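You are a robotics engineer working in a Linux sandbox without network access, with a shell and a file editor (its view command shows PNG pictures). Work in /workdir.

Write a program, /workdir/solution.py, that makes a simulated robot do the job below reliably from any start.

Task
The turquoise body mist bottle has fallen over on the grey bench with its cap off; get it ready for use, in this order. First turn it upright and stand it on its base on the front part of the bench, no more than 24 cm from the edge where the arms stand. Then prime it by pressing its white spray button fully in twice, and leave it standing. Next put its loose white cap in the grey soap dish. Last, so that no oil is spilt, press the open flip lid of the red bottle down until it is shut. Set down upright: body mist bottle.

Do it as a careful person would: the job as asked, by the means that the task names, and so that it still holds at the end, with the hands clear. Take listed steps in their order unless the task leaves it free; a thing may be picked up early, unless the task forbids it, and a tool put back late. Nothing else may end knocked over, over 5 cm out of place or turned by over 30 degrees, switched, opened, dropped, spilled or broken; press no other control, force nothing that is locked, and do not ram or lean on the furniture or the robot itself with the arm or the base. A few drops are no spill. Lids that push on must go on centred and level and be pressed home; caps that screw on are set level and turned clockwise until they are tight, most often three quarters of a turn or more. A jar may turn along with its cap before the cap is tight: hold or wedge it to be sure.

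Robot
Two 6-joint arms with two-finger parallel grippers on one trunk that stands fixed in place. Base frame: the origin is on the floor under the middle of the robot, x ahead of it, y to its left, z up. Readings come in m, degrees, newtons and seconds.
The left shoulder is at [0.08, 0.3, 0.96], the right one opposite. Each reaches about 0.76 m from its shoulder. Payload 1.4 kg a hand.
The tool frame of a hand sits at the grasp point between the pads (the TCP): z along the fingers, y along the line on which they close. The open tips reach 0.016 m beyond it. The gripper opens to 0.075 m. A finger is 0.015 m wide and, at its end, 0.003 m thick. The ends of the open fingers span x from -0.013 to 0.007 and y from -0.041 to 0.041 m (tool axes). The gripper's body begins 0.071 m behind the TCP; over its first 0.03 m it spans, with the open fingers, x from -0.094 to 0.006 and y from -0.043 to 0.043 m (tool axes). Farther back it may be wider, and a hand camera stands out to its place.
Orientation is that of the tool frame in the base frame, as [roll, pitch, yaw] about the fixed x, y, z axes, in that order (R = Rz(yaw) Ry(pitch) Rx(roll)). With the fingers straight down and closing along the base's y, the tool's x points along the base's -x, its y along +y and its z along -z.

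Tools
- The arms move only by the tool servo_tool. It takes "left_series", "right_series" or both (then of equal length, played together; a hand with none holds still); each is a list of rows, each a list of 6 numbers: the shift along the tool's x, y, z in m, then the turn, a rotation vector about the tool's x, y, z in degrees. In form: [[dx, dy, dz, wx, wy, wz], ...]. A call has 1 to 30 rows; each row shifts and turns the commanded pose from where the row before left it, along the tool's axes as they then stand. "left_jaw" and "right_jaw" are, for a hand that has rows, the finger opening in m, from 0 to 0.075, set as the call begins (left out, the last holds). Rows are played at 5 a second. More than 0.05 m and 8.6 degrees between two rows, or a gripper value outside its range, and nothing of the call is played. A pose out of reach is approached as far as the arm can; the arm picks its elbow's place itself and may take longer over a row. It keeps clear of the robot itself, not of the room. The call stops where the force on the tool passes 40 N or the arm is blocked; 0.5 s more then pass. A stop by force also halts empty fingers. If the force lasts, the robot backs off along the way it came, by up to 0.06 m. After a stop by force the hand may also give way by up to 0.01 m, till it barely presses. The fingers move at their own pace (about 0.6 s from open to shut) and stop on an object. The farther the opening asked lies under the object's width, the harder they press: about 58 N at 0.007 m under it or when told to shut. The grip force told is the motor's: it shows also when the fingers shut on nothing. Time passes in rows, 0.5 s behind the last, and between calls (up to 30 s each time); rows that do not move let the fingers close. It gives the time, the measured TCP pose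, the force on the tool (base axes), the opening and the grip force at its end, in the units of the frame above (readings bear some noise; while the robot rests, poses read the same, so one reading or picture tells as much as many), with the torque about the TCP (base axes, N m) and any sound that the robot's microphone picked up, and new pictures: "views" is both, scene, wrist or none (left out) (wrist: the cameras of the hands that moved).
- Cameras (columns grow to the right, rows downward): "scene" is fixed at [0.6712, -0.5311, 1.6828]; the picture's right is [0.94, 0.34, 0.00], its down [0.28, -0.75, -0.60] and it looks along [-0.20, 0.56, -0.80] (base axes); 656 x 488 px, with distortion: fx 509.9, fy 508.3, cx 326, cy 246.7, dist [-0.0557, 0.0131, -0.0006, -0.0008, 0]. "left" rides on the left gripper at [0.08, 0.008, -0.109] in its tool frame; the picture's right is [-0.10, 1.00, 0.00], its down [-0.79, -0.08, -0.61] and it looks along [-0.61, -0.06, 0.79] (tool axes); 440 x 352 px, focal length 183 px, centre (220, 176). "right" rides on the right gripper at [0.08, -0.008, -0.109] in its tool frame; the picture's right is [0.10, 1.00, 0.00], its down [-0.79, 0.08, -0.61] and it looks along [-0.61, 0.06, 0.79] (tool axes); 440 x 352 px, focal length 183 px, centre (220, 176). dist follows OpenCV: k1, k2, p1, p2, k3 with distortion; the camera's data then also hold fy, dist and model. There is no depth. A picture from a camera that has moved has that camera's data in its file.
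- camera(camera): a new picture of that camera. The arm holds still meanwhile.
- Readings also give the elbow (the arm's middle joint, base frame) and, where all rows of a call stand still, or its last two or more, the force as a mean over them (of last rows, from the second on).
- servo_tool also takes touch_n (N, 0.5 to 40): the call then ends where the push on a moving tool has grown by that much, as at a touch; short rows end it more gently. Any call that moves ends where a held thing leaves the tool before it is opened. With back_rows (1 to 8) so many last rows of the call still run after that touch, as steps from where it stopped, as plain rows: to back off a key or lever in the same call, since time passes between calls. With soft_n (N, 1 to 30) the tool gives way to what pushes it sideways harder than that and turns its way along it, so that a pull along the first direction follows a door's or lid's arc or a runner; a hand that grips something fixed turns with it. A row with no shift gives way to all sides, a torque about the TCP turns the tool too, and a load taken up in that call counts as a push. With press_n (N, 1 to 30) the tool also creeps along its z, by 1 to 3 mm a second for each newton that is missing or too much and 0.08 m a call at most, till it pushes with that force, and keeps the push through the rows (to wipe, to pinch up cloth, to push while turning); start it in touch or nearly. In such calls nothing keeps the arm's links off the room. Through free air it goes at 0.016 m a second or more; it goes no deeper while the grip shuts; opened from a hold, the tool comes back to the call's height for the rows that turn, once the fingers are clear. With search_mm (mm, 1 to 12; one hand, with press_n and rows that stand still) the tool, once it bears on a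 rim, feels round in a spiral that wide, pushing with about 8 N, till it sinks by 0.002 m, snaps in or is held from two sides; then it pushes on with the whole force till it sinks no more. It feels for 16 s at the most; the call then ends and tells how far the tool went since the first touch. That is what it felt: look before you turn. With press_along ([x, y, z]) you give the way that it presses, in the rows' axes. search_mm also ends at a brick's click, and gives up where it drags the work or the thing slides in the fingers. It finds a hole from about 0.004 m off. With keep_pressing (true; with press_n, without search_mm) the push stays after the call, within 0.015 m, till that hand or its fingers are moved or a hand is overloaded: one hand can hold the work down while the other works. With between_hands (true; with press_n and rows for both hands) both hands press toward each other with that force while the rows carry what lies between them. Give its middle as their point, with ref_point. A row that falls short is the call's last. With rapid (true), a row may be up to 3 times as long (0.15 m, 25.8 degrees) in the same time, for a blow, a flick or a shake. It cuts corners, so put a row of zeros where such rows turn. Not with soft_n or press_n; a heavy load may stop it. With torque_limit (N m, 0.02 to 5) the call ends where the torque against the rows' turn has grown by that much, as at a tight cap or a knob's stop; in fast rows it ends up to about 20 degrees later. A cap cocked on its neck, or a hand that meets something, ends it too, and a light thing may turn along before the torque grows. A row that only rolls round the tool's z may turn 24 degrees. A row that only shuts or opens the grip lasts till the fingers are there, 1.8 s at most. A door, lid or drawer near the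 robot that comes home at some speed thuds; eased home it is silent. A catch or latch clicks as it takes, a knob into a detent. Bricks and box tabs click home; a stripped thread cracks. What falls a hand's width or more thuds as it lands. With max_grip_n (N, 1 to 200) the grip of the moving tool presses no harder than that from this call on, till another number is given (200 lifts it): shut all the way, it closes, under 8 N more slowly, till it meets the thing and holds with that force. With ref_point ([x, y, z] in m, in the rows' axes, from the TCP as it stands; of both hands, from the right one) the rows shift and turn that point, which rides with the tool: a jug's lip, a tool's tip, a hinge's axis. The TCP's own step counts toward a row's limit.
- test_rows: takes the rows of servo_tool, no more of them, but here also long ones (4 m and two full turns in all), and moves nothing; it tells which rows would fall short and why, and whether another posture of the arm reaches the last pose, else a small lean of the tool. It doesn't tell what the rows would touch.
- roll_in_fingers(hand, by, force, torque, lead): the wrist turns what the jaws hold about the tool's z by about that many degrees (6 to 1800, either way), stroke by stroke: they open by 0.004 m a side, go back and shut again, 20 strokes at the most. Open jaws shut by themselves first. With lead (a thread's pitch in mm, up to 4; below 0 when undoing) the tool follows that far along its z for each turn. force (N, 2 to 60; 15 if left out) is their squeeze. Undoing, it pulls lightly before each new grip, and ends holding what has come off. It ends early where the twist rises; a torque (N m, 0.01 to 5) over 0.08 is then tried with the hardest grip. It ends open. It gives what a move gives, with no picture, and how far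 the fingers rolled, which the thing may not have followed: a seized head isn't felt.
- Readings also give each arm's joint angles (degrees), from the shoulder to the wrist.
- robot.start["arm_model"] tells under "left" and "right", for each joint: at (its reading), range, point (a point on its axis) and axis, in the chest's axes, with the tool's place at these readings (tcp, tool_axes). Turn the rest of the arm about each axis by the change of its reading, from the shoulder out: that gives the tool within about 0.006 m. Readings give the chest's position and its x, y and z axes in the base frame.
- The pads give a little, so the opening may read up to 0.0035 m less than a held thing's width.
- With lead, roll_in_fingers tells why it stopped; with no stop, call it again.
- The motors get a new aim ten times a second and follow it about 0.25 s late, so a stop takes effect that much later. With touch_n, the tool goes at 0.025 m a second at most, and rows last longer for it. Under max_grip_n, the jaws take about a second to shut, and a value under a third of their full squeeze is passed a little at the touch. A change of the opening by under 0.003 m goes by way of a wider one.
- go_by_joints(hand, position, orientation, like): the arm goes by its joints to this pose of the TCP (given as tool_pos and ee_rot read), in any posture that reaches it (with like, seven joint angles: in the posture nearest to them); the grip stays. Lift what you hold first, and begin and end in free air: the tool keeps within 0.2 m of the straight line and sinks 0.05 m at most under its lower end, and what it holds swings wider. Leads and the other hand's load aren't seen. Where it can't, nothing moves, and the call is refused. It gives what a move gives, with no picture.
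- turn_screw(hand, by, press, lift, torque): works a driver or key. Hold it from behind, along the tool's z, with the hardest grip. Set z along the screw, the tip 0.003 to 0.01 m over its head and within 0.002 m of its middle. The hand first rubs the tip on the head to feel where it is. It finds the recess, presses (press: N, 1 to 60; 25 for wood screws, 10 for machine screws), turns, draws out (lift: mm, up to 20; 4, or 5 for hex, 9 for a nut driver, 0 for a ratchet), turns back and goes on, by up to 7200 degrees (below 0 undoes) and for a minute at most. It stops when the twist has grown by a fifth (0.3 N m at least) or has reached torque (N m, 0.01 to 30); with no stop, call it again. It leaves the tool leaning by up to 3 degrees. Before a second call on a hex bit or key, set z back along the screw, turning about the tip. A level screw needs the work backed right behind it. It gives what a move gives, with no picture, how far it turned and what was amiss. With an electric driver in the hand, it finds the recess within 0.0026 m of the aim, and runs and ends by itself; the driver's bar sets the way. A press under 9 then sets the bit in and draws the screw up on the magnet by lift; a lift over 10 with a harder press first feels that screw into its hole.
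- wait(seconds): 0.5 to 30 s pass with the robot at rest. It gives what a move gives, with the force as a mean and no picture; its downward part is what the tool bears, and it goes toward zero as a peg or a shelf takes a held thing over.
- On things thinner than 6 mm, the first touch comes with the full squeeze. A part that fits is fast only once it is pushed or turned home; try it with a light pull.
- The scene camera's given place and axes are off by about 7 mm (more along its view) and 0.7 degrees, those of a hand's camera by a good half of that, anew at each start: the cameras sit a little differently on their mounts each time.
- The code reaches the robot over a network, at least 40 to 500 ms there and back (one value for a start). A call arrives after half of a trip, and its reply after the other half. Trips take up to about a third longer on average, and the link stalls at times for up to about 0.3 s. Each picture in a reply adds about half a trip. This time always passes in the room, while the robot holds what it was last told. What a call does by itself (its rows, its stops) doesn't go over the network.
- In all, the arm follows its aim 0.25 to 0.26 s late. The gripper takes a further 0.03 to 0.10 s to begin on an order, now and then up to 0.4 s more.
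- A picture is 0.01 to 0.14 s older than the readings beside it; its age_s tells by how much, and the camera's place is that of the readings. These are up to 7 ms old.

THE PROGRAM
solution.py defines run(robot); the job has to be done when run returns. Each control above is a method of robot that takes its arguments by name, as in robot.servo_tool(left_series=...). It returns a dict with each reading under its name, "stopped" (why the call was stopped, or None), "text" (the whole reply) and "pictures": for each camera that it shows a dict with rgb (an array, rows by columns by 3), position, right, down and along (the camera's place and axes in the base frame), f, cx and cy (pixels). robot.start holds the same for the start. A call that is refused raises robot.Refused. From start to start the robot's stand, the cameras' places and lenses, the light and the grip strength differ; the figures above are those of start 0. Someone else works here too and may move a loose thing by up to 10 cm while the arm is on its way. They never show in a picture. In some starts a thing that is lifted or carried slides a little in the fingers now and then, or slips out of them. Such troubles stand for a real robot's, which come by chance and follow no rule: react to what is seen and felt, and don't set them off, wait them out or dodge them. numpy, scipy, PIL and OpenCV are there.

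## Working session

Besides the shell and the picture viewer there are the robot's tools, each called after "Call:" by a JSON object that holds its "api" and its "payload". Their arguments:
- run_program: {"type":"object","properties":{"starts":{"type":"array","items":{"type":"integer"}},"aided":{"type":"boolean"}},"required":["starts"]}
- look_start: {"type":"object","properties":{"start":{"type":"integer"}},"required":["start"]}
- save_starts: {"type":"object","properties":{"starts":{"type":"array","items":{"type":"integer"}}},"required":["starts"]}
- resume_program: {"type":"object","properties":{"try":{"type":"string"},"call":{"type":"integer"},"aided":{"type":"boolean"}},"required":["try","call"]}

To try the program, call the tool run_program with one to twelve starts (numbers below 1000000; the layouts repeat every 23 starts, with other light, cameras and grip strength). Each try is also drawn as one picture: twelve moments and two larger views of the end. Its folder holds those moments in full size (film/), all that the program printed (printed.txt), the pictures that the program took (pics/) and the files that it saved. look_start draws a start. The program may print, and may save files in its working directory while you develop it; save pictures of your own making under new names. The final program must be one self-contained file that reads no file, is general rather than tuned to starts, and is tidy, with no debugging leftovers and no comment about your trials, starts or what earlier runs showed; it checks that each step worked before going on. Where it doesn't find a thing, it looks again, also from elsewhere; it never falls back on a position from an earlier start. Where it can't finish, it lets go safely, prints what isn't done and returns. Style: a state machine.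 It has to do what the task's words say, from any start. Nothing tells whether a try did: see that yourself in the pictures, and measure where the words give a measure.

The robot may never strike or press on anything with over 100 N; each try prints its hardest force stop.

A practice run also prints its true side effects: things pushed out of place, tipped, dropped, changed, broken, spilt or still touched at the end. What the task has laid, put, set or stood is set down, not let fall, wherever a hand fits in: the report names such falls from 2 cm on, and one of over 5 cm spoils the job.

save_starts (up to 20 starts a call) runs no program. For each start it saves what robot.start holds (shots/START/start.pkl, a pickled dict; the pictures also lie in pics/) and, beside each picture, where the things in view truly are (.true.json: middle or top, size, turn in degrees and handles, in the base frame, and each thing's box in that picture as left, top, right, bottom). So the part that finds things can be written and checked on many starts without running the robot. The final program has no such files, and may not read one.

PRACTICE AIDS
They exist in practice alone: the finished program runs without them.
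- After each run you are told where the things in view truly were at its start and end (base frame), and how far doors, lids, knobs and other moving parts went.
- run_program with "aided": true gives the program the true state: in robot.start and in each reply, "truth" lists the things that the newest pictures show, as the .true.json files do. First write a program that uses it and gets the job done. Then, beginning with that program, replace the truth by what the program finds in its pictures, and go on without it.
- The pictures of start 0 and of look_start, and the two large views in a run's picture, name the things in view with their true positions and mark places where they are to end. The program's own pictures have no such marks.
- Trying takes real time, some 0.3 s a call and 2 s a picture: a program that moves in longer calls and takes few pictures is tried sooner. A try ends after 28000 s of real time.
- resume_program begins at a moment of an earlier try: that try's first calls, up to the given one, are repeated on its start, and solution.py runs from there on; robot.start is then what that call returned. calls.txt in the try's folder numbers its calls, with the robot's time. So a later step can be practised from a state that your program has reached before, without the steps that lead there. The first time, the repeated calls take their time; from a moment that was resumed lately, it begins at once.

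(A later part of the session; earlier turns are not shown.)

View /workdir/tmp/a.png

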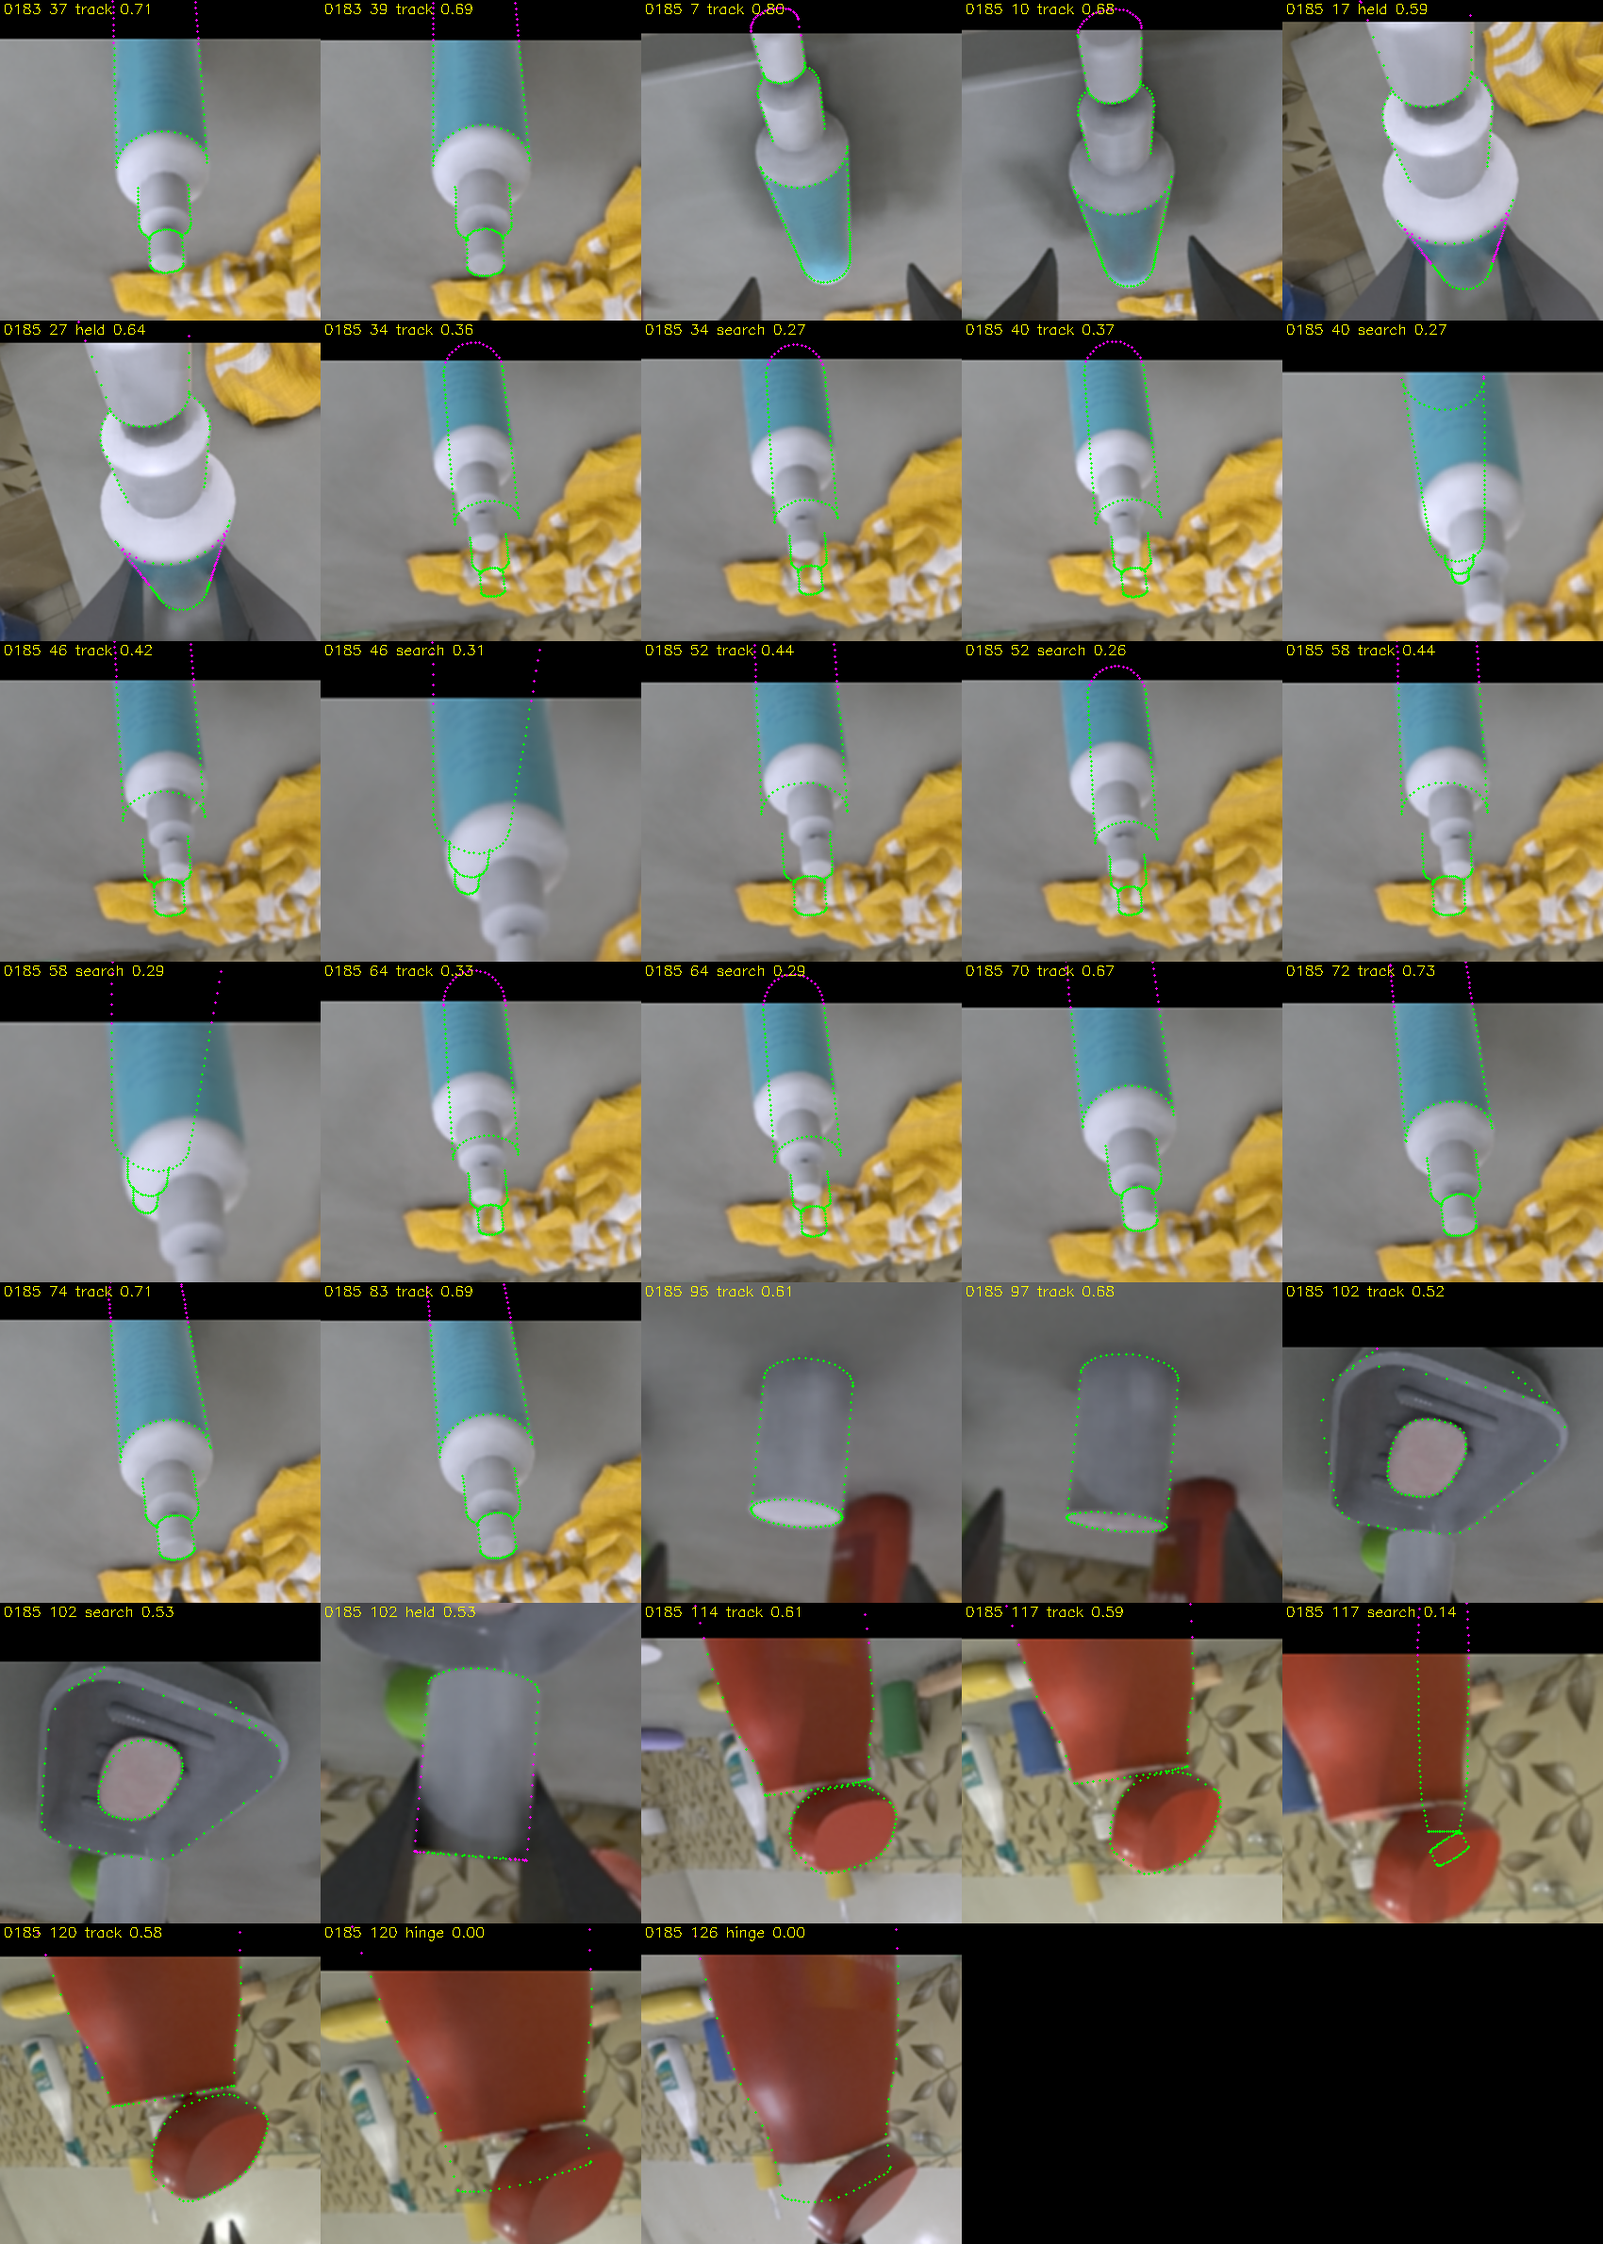

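```bash
cd /workdir/dev; wc -l p*.py tail.py; cat p0_head.py p1_geo.py p2_view.py
```

```text
   17 p0_head.py
   84 p1_geo.py
  315 p2_view.py
  205 p3_things.py
  278 p4_arm.py
  353 p5_plan.py
  402 p6_job.py
   71 tail.py
 1725 total
"""Stand the body mist bottle up, prime it, put its cap in the soap dish and shut the oil's lid.

The scene camera finds the things roughly. Each hand then places them against its own fingers by
fitting their outlines in its camera's picture. The arms are soft, so moves are planned in joint
space with the joints' friction allowed for, and pushes are made by leading the joints.
Lengths are in metres and angles in degrees, except for joint angles, which are in radians.
"""
from collections import Counter, namedtuple
from copy import copy
from itertools import product, takewhile

import cv2
import numpy as np
from scipy.spatial.transform import Rotation

BENCH_Z = 0.85
UP = np.array([0.0, 0.0, 1.0])


# ---------------------------------------------------------------- geometry

class Pose(namedtuple("Pose", "p R")):
    """A place and a rotation matrix."""

    def at(self, points):
        """Points of this frame, seen from outside."""
        return np.asarray(points, float) @ self.R.T + self.p

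    def local(self, points):
        """Outside points, seen from this frame."""
        return (np.asarray(points, float) - self.p) @ self.R

    def __matmul__(self, other):
        return Pose(self.at(other.p), self.R @ other.R)

    def inverse(self):
        return Pose(-self.p @ self.R, self.R.T)

    def shifted(self, by):
        return Pose(self.p + by, self.R)

    def toward(self, other, share):
        turn = rot(share * rotvec(other.R @ self.R.T))
        return Pose(self.p + share * (other.p - self.p), turn @ self.R)


ORIGIN = Pose(np.zeros(3), np.eye(3))


def norm(v):
    return float(np.linalg.norm(v))


def unit(v):
    v = np.asarray(v, float)
    return v / np.maximum(np.linalg.norm(v, axis=-1, keepdims=True), 1e-12)


def rot(vector):
    return Rotation.from_rotvec(vector).as_matrix()


def rotvec(R):
    return Rotation.from_matrix(R).as_rotvec()


def turn_between(a, b):
    """The least rotation that takes direction a to direction b."""
    axis = np.cross(a, b)
    return rot(unit(axis) * np.arctan2(norm(axis), np.dot(a, b)))


def angle_between(a, b):
    return float(np.degrees(np.arctan2(norm(np.cross(a, b)), np.dot(a, b))))


def azimuth_of(v):
    return float(np.degrees(np.arctan2(v[1], v[0])))


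def heading(azimuth):
    return np.array([np.cos(np.radians(azimuth)), np.sin(np.radians(azimuth)), 0.0])


def axes(azimuth, tilt=0.0, roll=0.0):
    """Axes whose z leans from straight up toward the azimuth, rolled about that z."""
    return Rotation.from_euler("ZYZ", [azimuth, tilt, roll], degrees=True).as_matrix()


def tool_axes(azimuth, tilt, roll=0.0):
    """Axes of a hand whose fingers lean from straight down toward the azimuth."""
    return axes(azimuth, 180.0 - tilt, roll)


def grid(*ranges):
    return np.array(list(product(*ranges)), float)


def span(half, step):
    count = int(round(half / step))
    return np.arange(-count, count + 1) * step


# ---------------------------------------------------------------- pictures

class View:
    """A picture with its camera. hidden lists the corners of solids that stand in its way."""

    def __init__(self, picture, frame=None, hidden=()):
        rgb = np.asarray(picture["rgb"], np.float32)
        self.rgb = cv2.GaussianBlur(rgb, (0, 0), 0.7)
        self.height, self.width = rgb.shape[:2]
        self.frame = frame or camera_frame(picture)
        self.focal = np.array([picture["f"], picture.get("fy", picture["f"])], float)
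        self.centre = np.array([picture["cx"], picture["cy"]], float) - 0.5
        self.dist = np.array(picture.get("dist", np.zeros(5)), float)
        self.free = np.zeros((self.height, self.width), np.uint8)
        self.free[3:-3, 3:-3] = 1
        for corners in hidden:
            hull = cv2.convexHull(self.project(corners).round().astype(np.int32))
            cv2.fillConvexPoly(self.free, hull, 0)
            cv2.polylines(self.free, [hull], True, 0, 5)
        self.balance()

    def balance(self):
        """Take the colour cast out, so that the bench looks grey."""
        pixels = self.project(grid(0.7 + span(0.16, 0.02), span(0.5, 0.02), [BENCH_Z]))
        samples = self.colours(pixels)[self.sees(pixels)] + 1
        if len(samples) >= 30:
            cast = np.median(samples / samples.mean(1, keepdims=True), 0)
            self.rgb = self.rgb / np.clip(cast, 0.85, 1.15).astype(np.float32)

    def without(self, balls):
        """The same picture with these balls masked."""
        other = copy(self)
        other.free = self.free.copy()
        depths = self.frame.local(balls[:, :3])[:, 2]
        for pixel, depth, radius in zip(self.project(balls[:, :3]), depths, balls[:, 3]):
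            if depth > radius:
                cv2.circle(other.free, tuple(map(int, pixel)), int(self.focal[0] * radius / depth), 0, -1)
        return other

    def project(self, points):
        local = self.frame.local(points)
        xy = np.clip(local[..., :2] / np.maximum(local[..., 2:], 1e-3), -3.0, 3.0)
        x, y = xy[..., 0], xy[..., 1]
        k1, k2, p1, p2, k3 = self.dist
        r2 = x * x + y * y
        gain = 1 + r2 * (k1 + r2 * (k2 + r2 * k3))
        bent = np.stack([x * gain + 2 * p1 * x * y + p2 * (r2 + 2 * x * x),
                         y * gain + 2 * p2 * x * y + p1 * (r2 + 2 * y * y)], -1)
        return bent * self.focal + self.centre

    def on_level(self, pixels, z):
        """Where the rays through these pixels meet the level z."""
        (fx, fy), (cx, cy) = self.focal, self.centre
        matrix = np.array([[fx, 0, cx], [0, fy, cy], [0, 0, 1]])
        xy = cv2.undistortPoints(np.reshape(pixels, (-1, 1, 2)).astype(float), matrix, self.dist)
        rays = np.c_[xy.reshape(-1, 2), np.ones(len(xy))] @ self.frame.R.T
        return self.frame.p + rays * (z - self.frame.p[2]) / np.minimum(rays[:, 2:], -1e-3)

    def colours(self, pixels):
        """Colours at an array of pixel positions."""
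        flat = np.reshape(pixels, (-1, 2)).astype(np.float32)
        rows = np.resize(flat, (len(flat) // 4096 + 1, min(len(flat), 4096), 2))
        found = cv2.remap(self.rgb, rows, None, cv2.INTER_LINEAR, borderMode=cv2.BORDER_REPLICATE)
        return found.reshape(-1, 3)[:len(flat)].reshape(np.shape(pixels)[:-1] + (3,))

    def sees(self, pixels):
        column = np.clip(np.round(pixels[..., 0]), 0, self.width - 1).astype(int)
        row = np.clip(np.round(pixels[..., 1]), 0, self.height - 1).astype(int)
        return self.free[row, column] > 0

    def blobs(self, test, least):
        """Pixel lists of the patches whose colour passes the test, the largest first."""
        mask = (test(self.rgb) & (self.free > 0)).astype(np.uint8)
        mask = cv2.morphologyEx(mask, cv2.MORPH_CLOSE, np.ones((3, 3), np.uint8))
        count, labels, stats, _ = cv2.connectedComponentsWithStats(mask)
        order = sorted(range(1, count), key=lambda k: -stats[k, cv2.CC_STAT_AREA])
        return [np.argwhere(labels == k)[:, ::-1] for k in order
                if stats[k, cv2.CC_STAT_AREA] >= least]


def camera_frame(picture):
    R = np.array([picture["right"], picture["down"], picture["along"]], float).T
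    return Pose(np.array(picture["position"], float), Rotation.from_matrix(R).as_matrix())


def channels(rgb):
    return np.moveaxis(rgb, -1, 0)


def is_teal(rgb):
    r, g, b = channels(rgb)
    return (np.minimum(g, b) > 1.3 * r + 8) & (b < 1.5 * g) & (g < 1.35 * b)


def is_red(rgb):
    r, g, b = channels(rgb)
    return r > 2.0 * np.maximum(g, b) + 10


def is_pink(rgb):
    r, g, b = channels(rgb)
    return (r > 1.07 * g) & (r < 1.5 * g) & (b > 0.9 * g) & stands_out(rgb)


def is_clutter(rgb):
    """Strong yellows and greens, which none of the job's things has."""
    r, g, b = channels(rgb)
    return ((g > 1.7 * b + 15) & (g > 0.55 * r)) | (g > 1.3 * np.maximum(r, b) + 8)


def is_white(rgb):
    r, g, b = channels(rgb)
    near_clutter = cv2.dilate(is_clutter(rgb).astype(np.uint8), np.ones((15, 15), np.uint8)) > 0
    return ((np.abs(r - g) < 0.08 * g) & (b > 0.97 * g) & (b < 1.3 * g) & stands_out(rgb)
            & ~near_clutter)


def stands_out(rgb):
    """Where a picture is brighter than the surroundings."""
    level = np.clip(rgb.mean(-1), 0, 255).astype(np.uint8)
    return level > 1.2 * cv2.medianBlur(level, 61)


def edge_strength(kind, inner, outer):
    """How clearly the step from the inner to the outer colour is an edge of this kind."""
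    r, g, b = channels(inner - outer)
    if kind == "teal":
        return np.maximum((g + b) / 2 - r, 0) / 8
    if kind == "red":
        return np.maximum(r - g, 0) / 12
    if kind == "pink":
        return np.maximum(r - g, 0) / 5
    level = (inner + outer).mean(-1) / 2 + 20
    if kind == "dark":
        return np.maximum(-(r + g + b) / 3, 0) / (0.1 * level)
    if kind == "light":
        return np.maximum(b, 0) / (0.08 * level)
    return np.sqrt((r * r + g * g + b * b) / 3) / (0.08 * level)


# ---------------------------------------------------------------- outlines

Outline = namedtuple("Outline", "points normals kinds")


class Loft:
    """A convex solid along z, given by rings of (height, half width[, half depth]).

    kind names the edge that its outline makes. ends tells how each end looks: "same" as the
    wall, "other" (a change of colour), "hidden" (no edge there), or a kind of edge of its own.
    """

    def __init__(self, rings, kind, ends=("same", "same"), power=2.0, pose=ORIGIN, step=0.004):
        rings = np.array([(ring[0], ring[1], ring[-1]) for ring in rings])
        z = np.linspace(rings[0, 0], rings[-1, 0], max(2, round(np.ptp(rings[:, 0]) / step) + 1))
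        width, depth = (np.interp(z, rings[:, 0], rings[:, k]) for k in (1, 2))
        angle = np.linspace(0, 2 * np.pi, 48, endpoint=False)
        c, s = np.cos(angle), np.sin(angle)
        radius = (np.abs(c) ** power + np.abs(s) ** power) ** (-1 / power)
        mesh = np.stack([np.outer(width, c * radius), np.outer(depth, s * radius),
                         np.outer(z, np.ones(48))], -1)
        self.mesh = pose.at(mesh)
        self.round = unit(np.roll(self.mesh, -1, 1) - np.roll(self.mesh, 1, 1))
        self.along = unit(np.gradient(self.mesh, axis=0))
        self.normal = unit(np.cross(self.round, self.along))
        self.axis, self.kind, self.ends = pose.R[:, 2], kind, ends
        self.corners = self.mesh.reshape(-1, 3)
        self.middle = self.corners.mean(0)

    def hides(self, other, eye):
        """Whether the other part's edges are lost where this part lies behind or before them."""
        if "pink" in (self.kind, other.kind):
            return False
        return other.kind == "red" or norm(self.middle - eye) < norm(other.middle - eye)

    def edges(self, eye):
        """Groups of (points, tangents, outward directions, kind) on the outline from the eye."""
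        facing = np.sum(self.normal * (eye - self.mesh), -1)
        ring, k = np.nonzero((facing > 0) != (np.roll(facing, -1, 1) > 0))
        after = (k + 1) % facing.shape[1]
        share = (facing[ring, k] / (facing[ring, k] - facing[ring, after]))[:, None]
        points, normals = (a[ring, k] * (1 - share) + a[ring, after] * share
                           for a in (self.mesh, self.normal))
        groups = [(points, np.cross(normals, eye - points), normals, self.kind)]
        for end, sign, look in zip((0, -1), (-1, 1), self.ends):
            if look == "hidden":
                continue
            points, tangents, front = self.mesh[end], self.round[end], facing[end] > 0
            radial = unit(points - points.mean(0))
            lengthwise = sign * self.along[end]
            open_to_eye = sign * self.axis @ (eye - points.mean(0)) > 0
            if not open_to_eye or look == "other":
                groups.append((points[front], tangents[front], lengthwise[front], self.kind))
            elif look == "same":
                groups.append((points[~front], tangents[~front], radial[~front], self.kind))
            else:
                groups.append((points, tangents, radial, look))
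        return groups


def covered(hull_pixels, pixels, margin=1.0):
    """Which pixels lie inside the hull of the others by more than the margin."""
    hull = cv2.convexHull(hull_pixels.astype(np.float32))[:, 0]
    inward = unit(np.roll(hull, -1, 0) - hull)[:, ::-1] * [-1, 1]
    return (pixels @ inward.T - np.sum(hull * inward, 1)).min(1) > margin


def picture_normals(view, points, tangents, outward):
    pixels = view.project(points)
    along = unit(view.project(points + 1e-4 * unit(tangents)) - pixels)
    normals = along[:, ::-1] * [1, -1]
    out = view.project(points + 1e-4 * outward) - pixels
    return normals * np.where(np.sum(normals * out, 1) < 0, -1, 1)[:, None]


def outline(view, parts, pose):
    """The visible outline of a thing: its points in its own frame and their picture normals."""
    eye = pose.local(view.frame.p)
    points, normals, kinds = [], [], []
    for part in parts:
        groups = part.edges(eye)
        own, tangents, outward = (np.concatenate([g[k] for g in groups]) for k in range(3))
        keep = np.ones(len(own), bool)
        for other in parts:
            if other is not part and other.hides(part, eye):
                keep &= ~covered(view.project(pose.at(other.corners)), view.project(pose.at(own)))
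        points.append(own[keep])
        normals.append(picture_normals(view, pose.at(own), tangents @ pose.R.T,
                                       outward @ pose.R.T)[keep])
        kinds.append(np.concatenate([np.full(len(g[0]), g[3], "U5") for g in groups])[keep])
    return Outline(*map(np.concatenate, (points, normals, kinds)))


def response(view, line, pixels, width=1.0):
    """Edge strengths at pixels shaped (any, outline points, 2); zero where nothing is seen."""
    inner = view.colours(pixels - width * line.normals)
    outer = view.colours(pixels + width * line.normals)
    strength = np.zeros(pixels.shape[:-1])
    for kind in set(line.kinds):
        own = line.kinds == kind
        strength[:, own] = edge_strength(kind, inner[:, own], outer[:, own])
    return strength * view.sees(pixels)


def clarity(strength):
    return strength ** 2 / (1 + strength ** 2)


def best_shifts(view, parts, pose, shifts, count=1, width=2.0, apart=0.01):
    """Of the shifted poses, those whose outline lies best on edges, with their scores."""
    line = outline(view, parts, pose)
    line = Outline(*(a[::max(1, len(line.points) // 70)] for a in line))
    if not len(line.points):
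        return []
    scores = np.concatenate([
        clarity(response(view, line, view.project(pose.at(line.points) + some[:, None]), width)
                / width).mean(1)
        for some in np.array_split(shifts, len(shifts) // 2000 + 1)])
    found = []
    for _ in range(count):
        k = int(np.argmax(scores))
        found.append((scores[k], pose.shifted(shifts[k])))
        scores[np.linalg.norm(shifts - shifts[k], axis=1) < apart] = 0
    return found


def match_edges(view, line, pixels, reach):
    """For each outline point the offset along its normal to the best edge, and that edge's weight."""
    offsets = span(reach, 0.5)
    strength = response(view, line, pixels + offsets[:, None, None] * line.normals)
    before, here, after = strength[:-2], strength[1:-1], strength[2:]
    peaks = np.where((here >= before) & (here > after), here, 0)
    k = np.argmax(np.sqrt(peaks) * np.exp(-(offsets[1:-1, None] / reach) ** 2), 0)
    before, here, after, peak = (a[k, np.arange(len(k))] for a in (before, here, after, peaks))
    fraction = 0.5 * (after - before) / np.maximum(2 * here - before - after, 1e-6)
    return offsets[1:-1][k] + 0.5 * np.clip(fraction, -1, 1), clarity(peak)


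Fit = namedtuple("Fit", "pose support seen")


def fit(view, parts, pose, leeway, pivot=(0, 0, 0), frame=np.eye(3), reaches=(6, 5, 4, 3, 2.5, 2.5)):
    """Refine a pose on the picture's edges.

    leeway is how far it may be expected to shift along, and turn about, the frame's axes; it
    turns about the pivot. support is the share of its visible outline that lies on edges, and
    seen is the share of its outline that is visible.
    """
    scale = np.r_[leeway[:3], np.radians(leeway[3:])]
    centre = pose.at(pivot)

    def moved(x):
        turn = rot(frame @ (scale * x)[3:])
        return Pose(centre + frame @ (scale * x)[:3] + turn @ (pose.p - centre), turn @ pose.R)

    x = np.zeros(6)
    for reach in reaches:
        line = outline(view, parts, moved(x))
        if len(line.points) < 8:
            return Fit(pose, 0.0, 0.0)
        pixels = view.project(moved(x).at(line.points))
        offsets, weights = match_edges(view, line, pixels, reach)
        slopes = np.stack([np.sum((view.project(moved(x + 0.01 * e).at(line.points)) - pixels)
                                  * line.normals, 1) / 0.01 for e in np.eye(6)], 1)
        step = np.zeros(6)
        for _ in range(5):
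            misses = offsets - slopes @ step
            weighted = slopes.T * weights / (1 + (4 * misses / reach) ** 2) ** 2
            step = np.linalg.solve(weighted @ slopes + np.eye(6), weighted @ offsets - x)
        x = x + step
    seen = view.sees(pixels)
    agree = weights * np.exp(-0.5 * (offsets - slopes @ step) ** 2)
    return Fit(moved(x), float(agree[seen].sum() / max(seen.sum(), 1)), float(seen.mean()))
```

```bash
cd /workdir/dev; cat p3_things.py
```

```text
# ---------------------------------------------------------------- the things

MIST_RADIUS, MIST_HEIGHT = 0.0225, 0.181
CAP_RADIUS, CAP_HEIGHT = 0.0162, 0.049
SOAP_TOP = 0.016
HINGE = np.array([0.0, 0.016, 0.164])
LID_THICKNESS = 0.0116

MIST_NECK = [Loft([(0.140, 0.0125), (0.1605, 0.0125)], "any", ("hidden", "same"), step=0.002),
             Loft([(0.168, 0.008), (MIST_HEIGHT, 0.008)], "any", step=0.002)]
MIST_PARTS = [Loft([(0.0072, MIST_RADIUS), (0.130, MIST_RADIUS)], "teal", ("other", "other")),
              *MIST_NECK]
# Seen along its length, as it is in the hand, the label shows no colour.
MIST_HELD = [Loft([(0.001, MIST_RADIUS), (0.135, MIST_RADIUS)], "any", step=0.008), *MIST_NECK]
CAP_RINGS = [(0.0, CAP_RADIUS), (CAP_HEIGHT, CAP_RADIUS)]
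SOAP = Loft([(0.012, 0.0307, 0.0176), (0.014, 0.0307, 0.0176)], "pink", power=2.7)
DISH_PARTS = [Loft([(0.002, 0.0493, 0.0331), (0.024, 0.0622, 0.0452)], "any", ("hidden", "any"), 4.8),
              SOAP]
OIL_RINGS = [(0.001, 0.0234, 0.0137), (0.04, 0.0272, 0.0172), (0.09, 0.0289, 0.0179),
             (0.12, 0.0301, 0.0179), (0.138, 0.0284, 0.0173), (0.153, 0.0239, 0.0143),
             (0.163, 0.0234, 0.0125)]
OIL_BODY = Loft(OIL_RINGS, "red", power=3.1)


def oil_parts(opening):
    """The red bottle with its lid open by this angle."""
    if not opening:
        return [Loft(OIL_RINGS + [(HINGE[2] + LID_THICKNESS, 0.0229, 0.0145)], "red", power=3.0)]
    lid = Pose(HINGE, rot([-np.radians(opening), 0, 0])) @ ORIGIN.shifted([0, -HINGE[1], 0])
    rings = [(0.0, 0.0229, 0.015), (LID_THICKNESS, 0.0229, 0.015)]
    return [OIL_BODY, Loft(rings, "red", power=2.6, pose=lid)]


# A way to rest: the parts seen, the thing's height over the bench and its tilt, the azimuths
# worth trying, and the point of the thing on which the patch of its colour is centred.
Stance = namedtuple("Stance", "parts lift tilt azimuths marker")
# radius and height bound the thing and balls fill it; slack is how far its patch of colour may
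# lie from its marker; a sighting with less merit than sure is not believed.
Thing = namedtuple("Thing", "name colour stances radius height balls slack sure")
Sighting = namedtuple("Sighting", "thing stance pose support seen")

MIST = Thing(
    "body mist bottle", is_teal,
    [Stance(MIST_PARTS, 0.0, 0, [0], (0, 0, 0.07)),
     Stance(MIST_PARTS, MIST_RADIUS, 90, range(0, 360, 12), (0, 0, 0.07))],
    MIST_RADIUS, MIST_HEIGHT,
    np.r_[grid([0], [0], np.linspace(0.02, 0.12, 6), [0.024]),
          [(0, 0, 0.15, 0.014), (0, 0, 0.172, 0.01)]], 0.04, 0.58)
CAP = Thing(
    "cap", is_white,
    [Stance([Loft(CAP_RINGS, "any", ("same", "light"), step=0.003)], 0.0, 0, [0], (0, 0, 0.045)),
     Stance([Loft(CAP_RINGS, "light", step=0.003)], CAP_RADIUS, 90, range(0, 180, 20), (0, 0, 0.025))],
    CAP_RADIUS, CAP_HEIGHT, grid([0], [0], (0.015, 0.034), [0.018]), 0.018, 0.55)
DISH = Thing(
    "soap dish", is_pink, [Stance(DISH_PARTS, 0.0, 0, range(0, 180, 12), (0, 0, 0.014))],
    0.07, 0.024, grid(span(0.051, 0.017), span(0.034, 0.017), [0.012], [0.013]), 0.025, 0.5)
OIL = Thing(
    "red bottle", is_red,
    [Stance(oil_parts(opening), 0.0, 0, range(0, 360 if opening else 180, 20), (0, 0, 0.095))
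     for opening in (0, 30, 60)],
    0.032, 0.2, grid((-0.012, 0.012), [0], np.linspace(0.02, 0.18, 8), [0.021]), 0.04, 0.5)


def placed(balls, pose):
    return np.c_[pose.at(balls[:, :3]), balls[:, 3]]


def in_work_area(p):
    return 0.4 < p[0] < 1.0 and abs(p[1]) < 0.65


def middle_of(sighting):
    return sighting.pose.at([0, 0, sighting.thing.height / 2])


def refine(view, thing, stance, pose, loose):
    """Fit a thing near a pose. With loose its height and tilt may be off too, as a hand sees it."""
    level, lean = (0.012, 3.0) if loose else (0.003, 0.7)
    symmetric = len(stance.azimuths) == 1
    leeway = (0.015, 0.015, level, lean, lean, 0.1 if symmetric else 10.0)
    found = fit(view, stance.parts, pose, leeway, pivot=(0, 0, thing.height / 2))
    return Sighting(thing, stance, *found)


def merit(sighting):
    """The support of a sighting, less where much of the thing is out of sight."""
    return sighting.support * min(1.0, 0.3 + sighting.seen)


def search(view, thing, loose=False):
    """Sightings of a thing at the patches of its colour, the best first."""
    sightings = []
    for blob in view.blobs(thing.colour, 20)[:30]:
        guesses = []
        for stance in thing.stances:
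            for azimuth in stance.azimuths:
                pose = Pose(np.zeros(3), axes(azimuth, stance.tilt))
                marker = pose.at(stance.marker)
                spot = view.on_level(blob.mean(0), BENCH_Z + stance.lift + marker[2])[0]
                scale = view.focal[0] / norm(spot - view.frame.p)
                share = len(blob) / (2 * thing.radius * thing.height * scale ** 2)
                if in_work_area(spot) and 0.08 < share < 2.0:
                    steps = span(thing.slack, max(0.003, 2.0 / scale))
                    guesses += [(score, stance, moved) for score, moved in best_shifts(
                        view, stance.parts, pose.shifted(spot - marker), grid(steps, steps, [0]))]
        guesses.sort(key=lambda guess: -guess[0])
        for _, stance, pose in guesses[:4]:
            sighting = refine(view, thing, stance, pose, loose)
            corners = np.concatenate([part.corners for part in stance.parts])
            explained = covered(view.project(sighting.pose.at(corners)), blob, -2.0).mean()
            sightings.append(sighting._replace(support=sighting.support * (0.5 + 0.5 * explained)))
    return sorted(sightings, key=merit, reverse=True)


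def find_edge(view):
    """The x of the bench's front edge: the last long straight edge before its bare top."""
    xs, ys = np.arange(0.34, 0.7, 0.002), span(0.55, 0.01)
    scores = np.zeros(len(xs))
    for slant in span(0.06, 0.005):
        points = grid(xs, ys, [BENCH_Z]).reshape(len(xs), len(ys), 3)
        points[..., 0] += slant * points[..., 1]
        inner, outer = (view.project(points + [x, 0, 0]) for x in (0.004, -0.004))
        clear = clarity(edge_strength("any", view.colours(inner), view.colours(outer)))
        seen = view.sees(inner)
        scores = np.maximum(scores, (clear * seen).sum(1) / np.maximum(seen.sum(1), len(ys) / 3))
    peaks = np.nonzero((scores >= np.roll(scores, 1)) & (scores >= np.roll(scores, -1))
                       & (scores > 0.8 * scores.max()) & (scores > 0.45))[0]
    return float(xs[peaks[-1]]) if len(peaks) else None


def is_upright(sighting):
    return sighting.stance.tilt == 0


def levelled(sighting):
    """The sighting's pose with the tilt that its stance gives it."""
    R, tilt = sighting.pose.R, sighting.stance.tilt
    want = axes(azimuth_of(R[:, 2]), tilt)[:, 2]
    middle = np.array([0, 0, sighting.thing.height / 2])
    R = turn_between(R[:, 2], want) @ R
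    return Pose(middle_of(sighting) - R @ middle, R)


def track(view, sighting, reach):
    """A new sighting from a hand's camera, within reach of an earlier one."""
    thing, pose, middle = sighting.thing, levelled(sighting), middle_of(sighting)
    sight = turn_between(UP, unit(middle - view.frame.p))
    steps = span(reach, 2.2 * norm(middle - view.frame.p) / view.focal[0])
    shifts = grid(steps, steps, span(0.75 * reach, 0.006)) @ sight.T
    stances = [stance for stance in thing.stances if stance.tilt == sighting.stance.tilt]
    turns = [0, 180] if thing is OIL else [0] if len(stances[0].azimuths) == 1 else [0, -5, 5]
    guesses = []
    for stance, turn in product(stances, turns):
        turned = Pose(middle + axes(turn) @ (pose.p - middle), axes(turn) @ pose.R)
        guesses += [(score, stance, moved)
                    for score, moved in best_shifts(view, stance.parts, turned, shifts, count=3)]
    guesses.sort(key=lambda guess: -guess[0])
    starts = [guess[1:] for guess in guesses[:5]] + [(sighting.stance, pose)]
    return max((refine(view, thing, *start, True) for start in starts), key=merit)


def track_held(view, sighting, tool):
    """A new sighting of a thing that may have slid or swung between the pads."""
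    parts, guesses = MIST_HELD if sighting.thing is MIST else sighting.stance.parts, []
    shifts = grid(span(0.03, 0.002), [0], span(0.03, 0.002)) @ tool.R.T
    for turn in np.radians(span(24, 6)):
        swing = rot(turn * tool.R[:, 1])
        swung = Pose(tool.p + swing @ (sighting.pose.p - tool.p), swing @ sighting.pose.R)
        guesses += best_shifts(view, parts, swung, shifts)
    guesses.sort(key=lambda guess: -guess[0])
    fits = [fit(view, parts, pose, (0.006, 0.001, 0.006, 1.0, 5.0, 1.0), pose.local(tool.p), tool.R)
            for pose in [sighting.pose] + [pose for _, pose in guesses[:3]]]
    best = max(fits[1:], key=lambda found: found.support)
    return Sighting(*sighting[:2], *(best if best.support > fits[0].support + 0.08 else fits[0]))


def soap_top(view, dish):
    """The middle of the soap's top, which need not lie in the middle of the dish."""
    rough = best_shifts(view, [SOAP], dish.pose, grid(span(0.02, 0.002), span(0.02, 0.002), [0]))
    found = fit(view, [SOAP], rough[0][1] if rough else dish.pose, (0.004, 0.004, 0.0003, 0.1, 0.1, 10))
    return (found.pose if found.support > 0.4 else dish.pose).at([0, 0, SOAP_TOP])


def is_in_dish(cap, dish):
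    """Whether the cap is within the dish's rim, where one on the bench cannot be."""
    x, y, _ = dish.pose.local(middle_of(cap))
    return bool(abs(x) < 0.066 and abs(y) < 0.049)


def lid_opening(view, pose):
    """By how many degrees the red bottle's lid is open, and the bottle's pose that goes with it."""
    fits = {opening: fit(view, oil_parts(opening), pose, (0.004,) * 3 + (1.5, 1.5, 4.0), HINGE)
            for opening in range(0, 91, 10)}
    opening = max(fits, key=lambda opening: fits[opening].support)
    return opening, fits[opening].pose


def hinge_seen(view, pose):
    """Where the red bottle's hinge is, should the bottle have leant over from this pose."""
    leans = [pose @ Pose(np.zeros(3), rot([lean, 0, 0])) for lean in np.radians(span(6, 1.5))]
    fits = [fit(view, [OIL_BODY], lean, (0.001,) * 3 + (1.0, 0.5, 1.0), frame=pose.R, reaches=(4, 3, 2.5))
            for lean in leans]
    return max(fits, key=lambda found: found.support).pose.at(HINGE)
```

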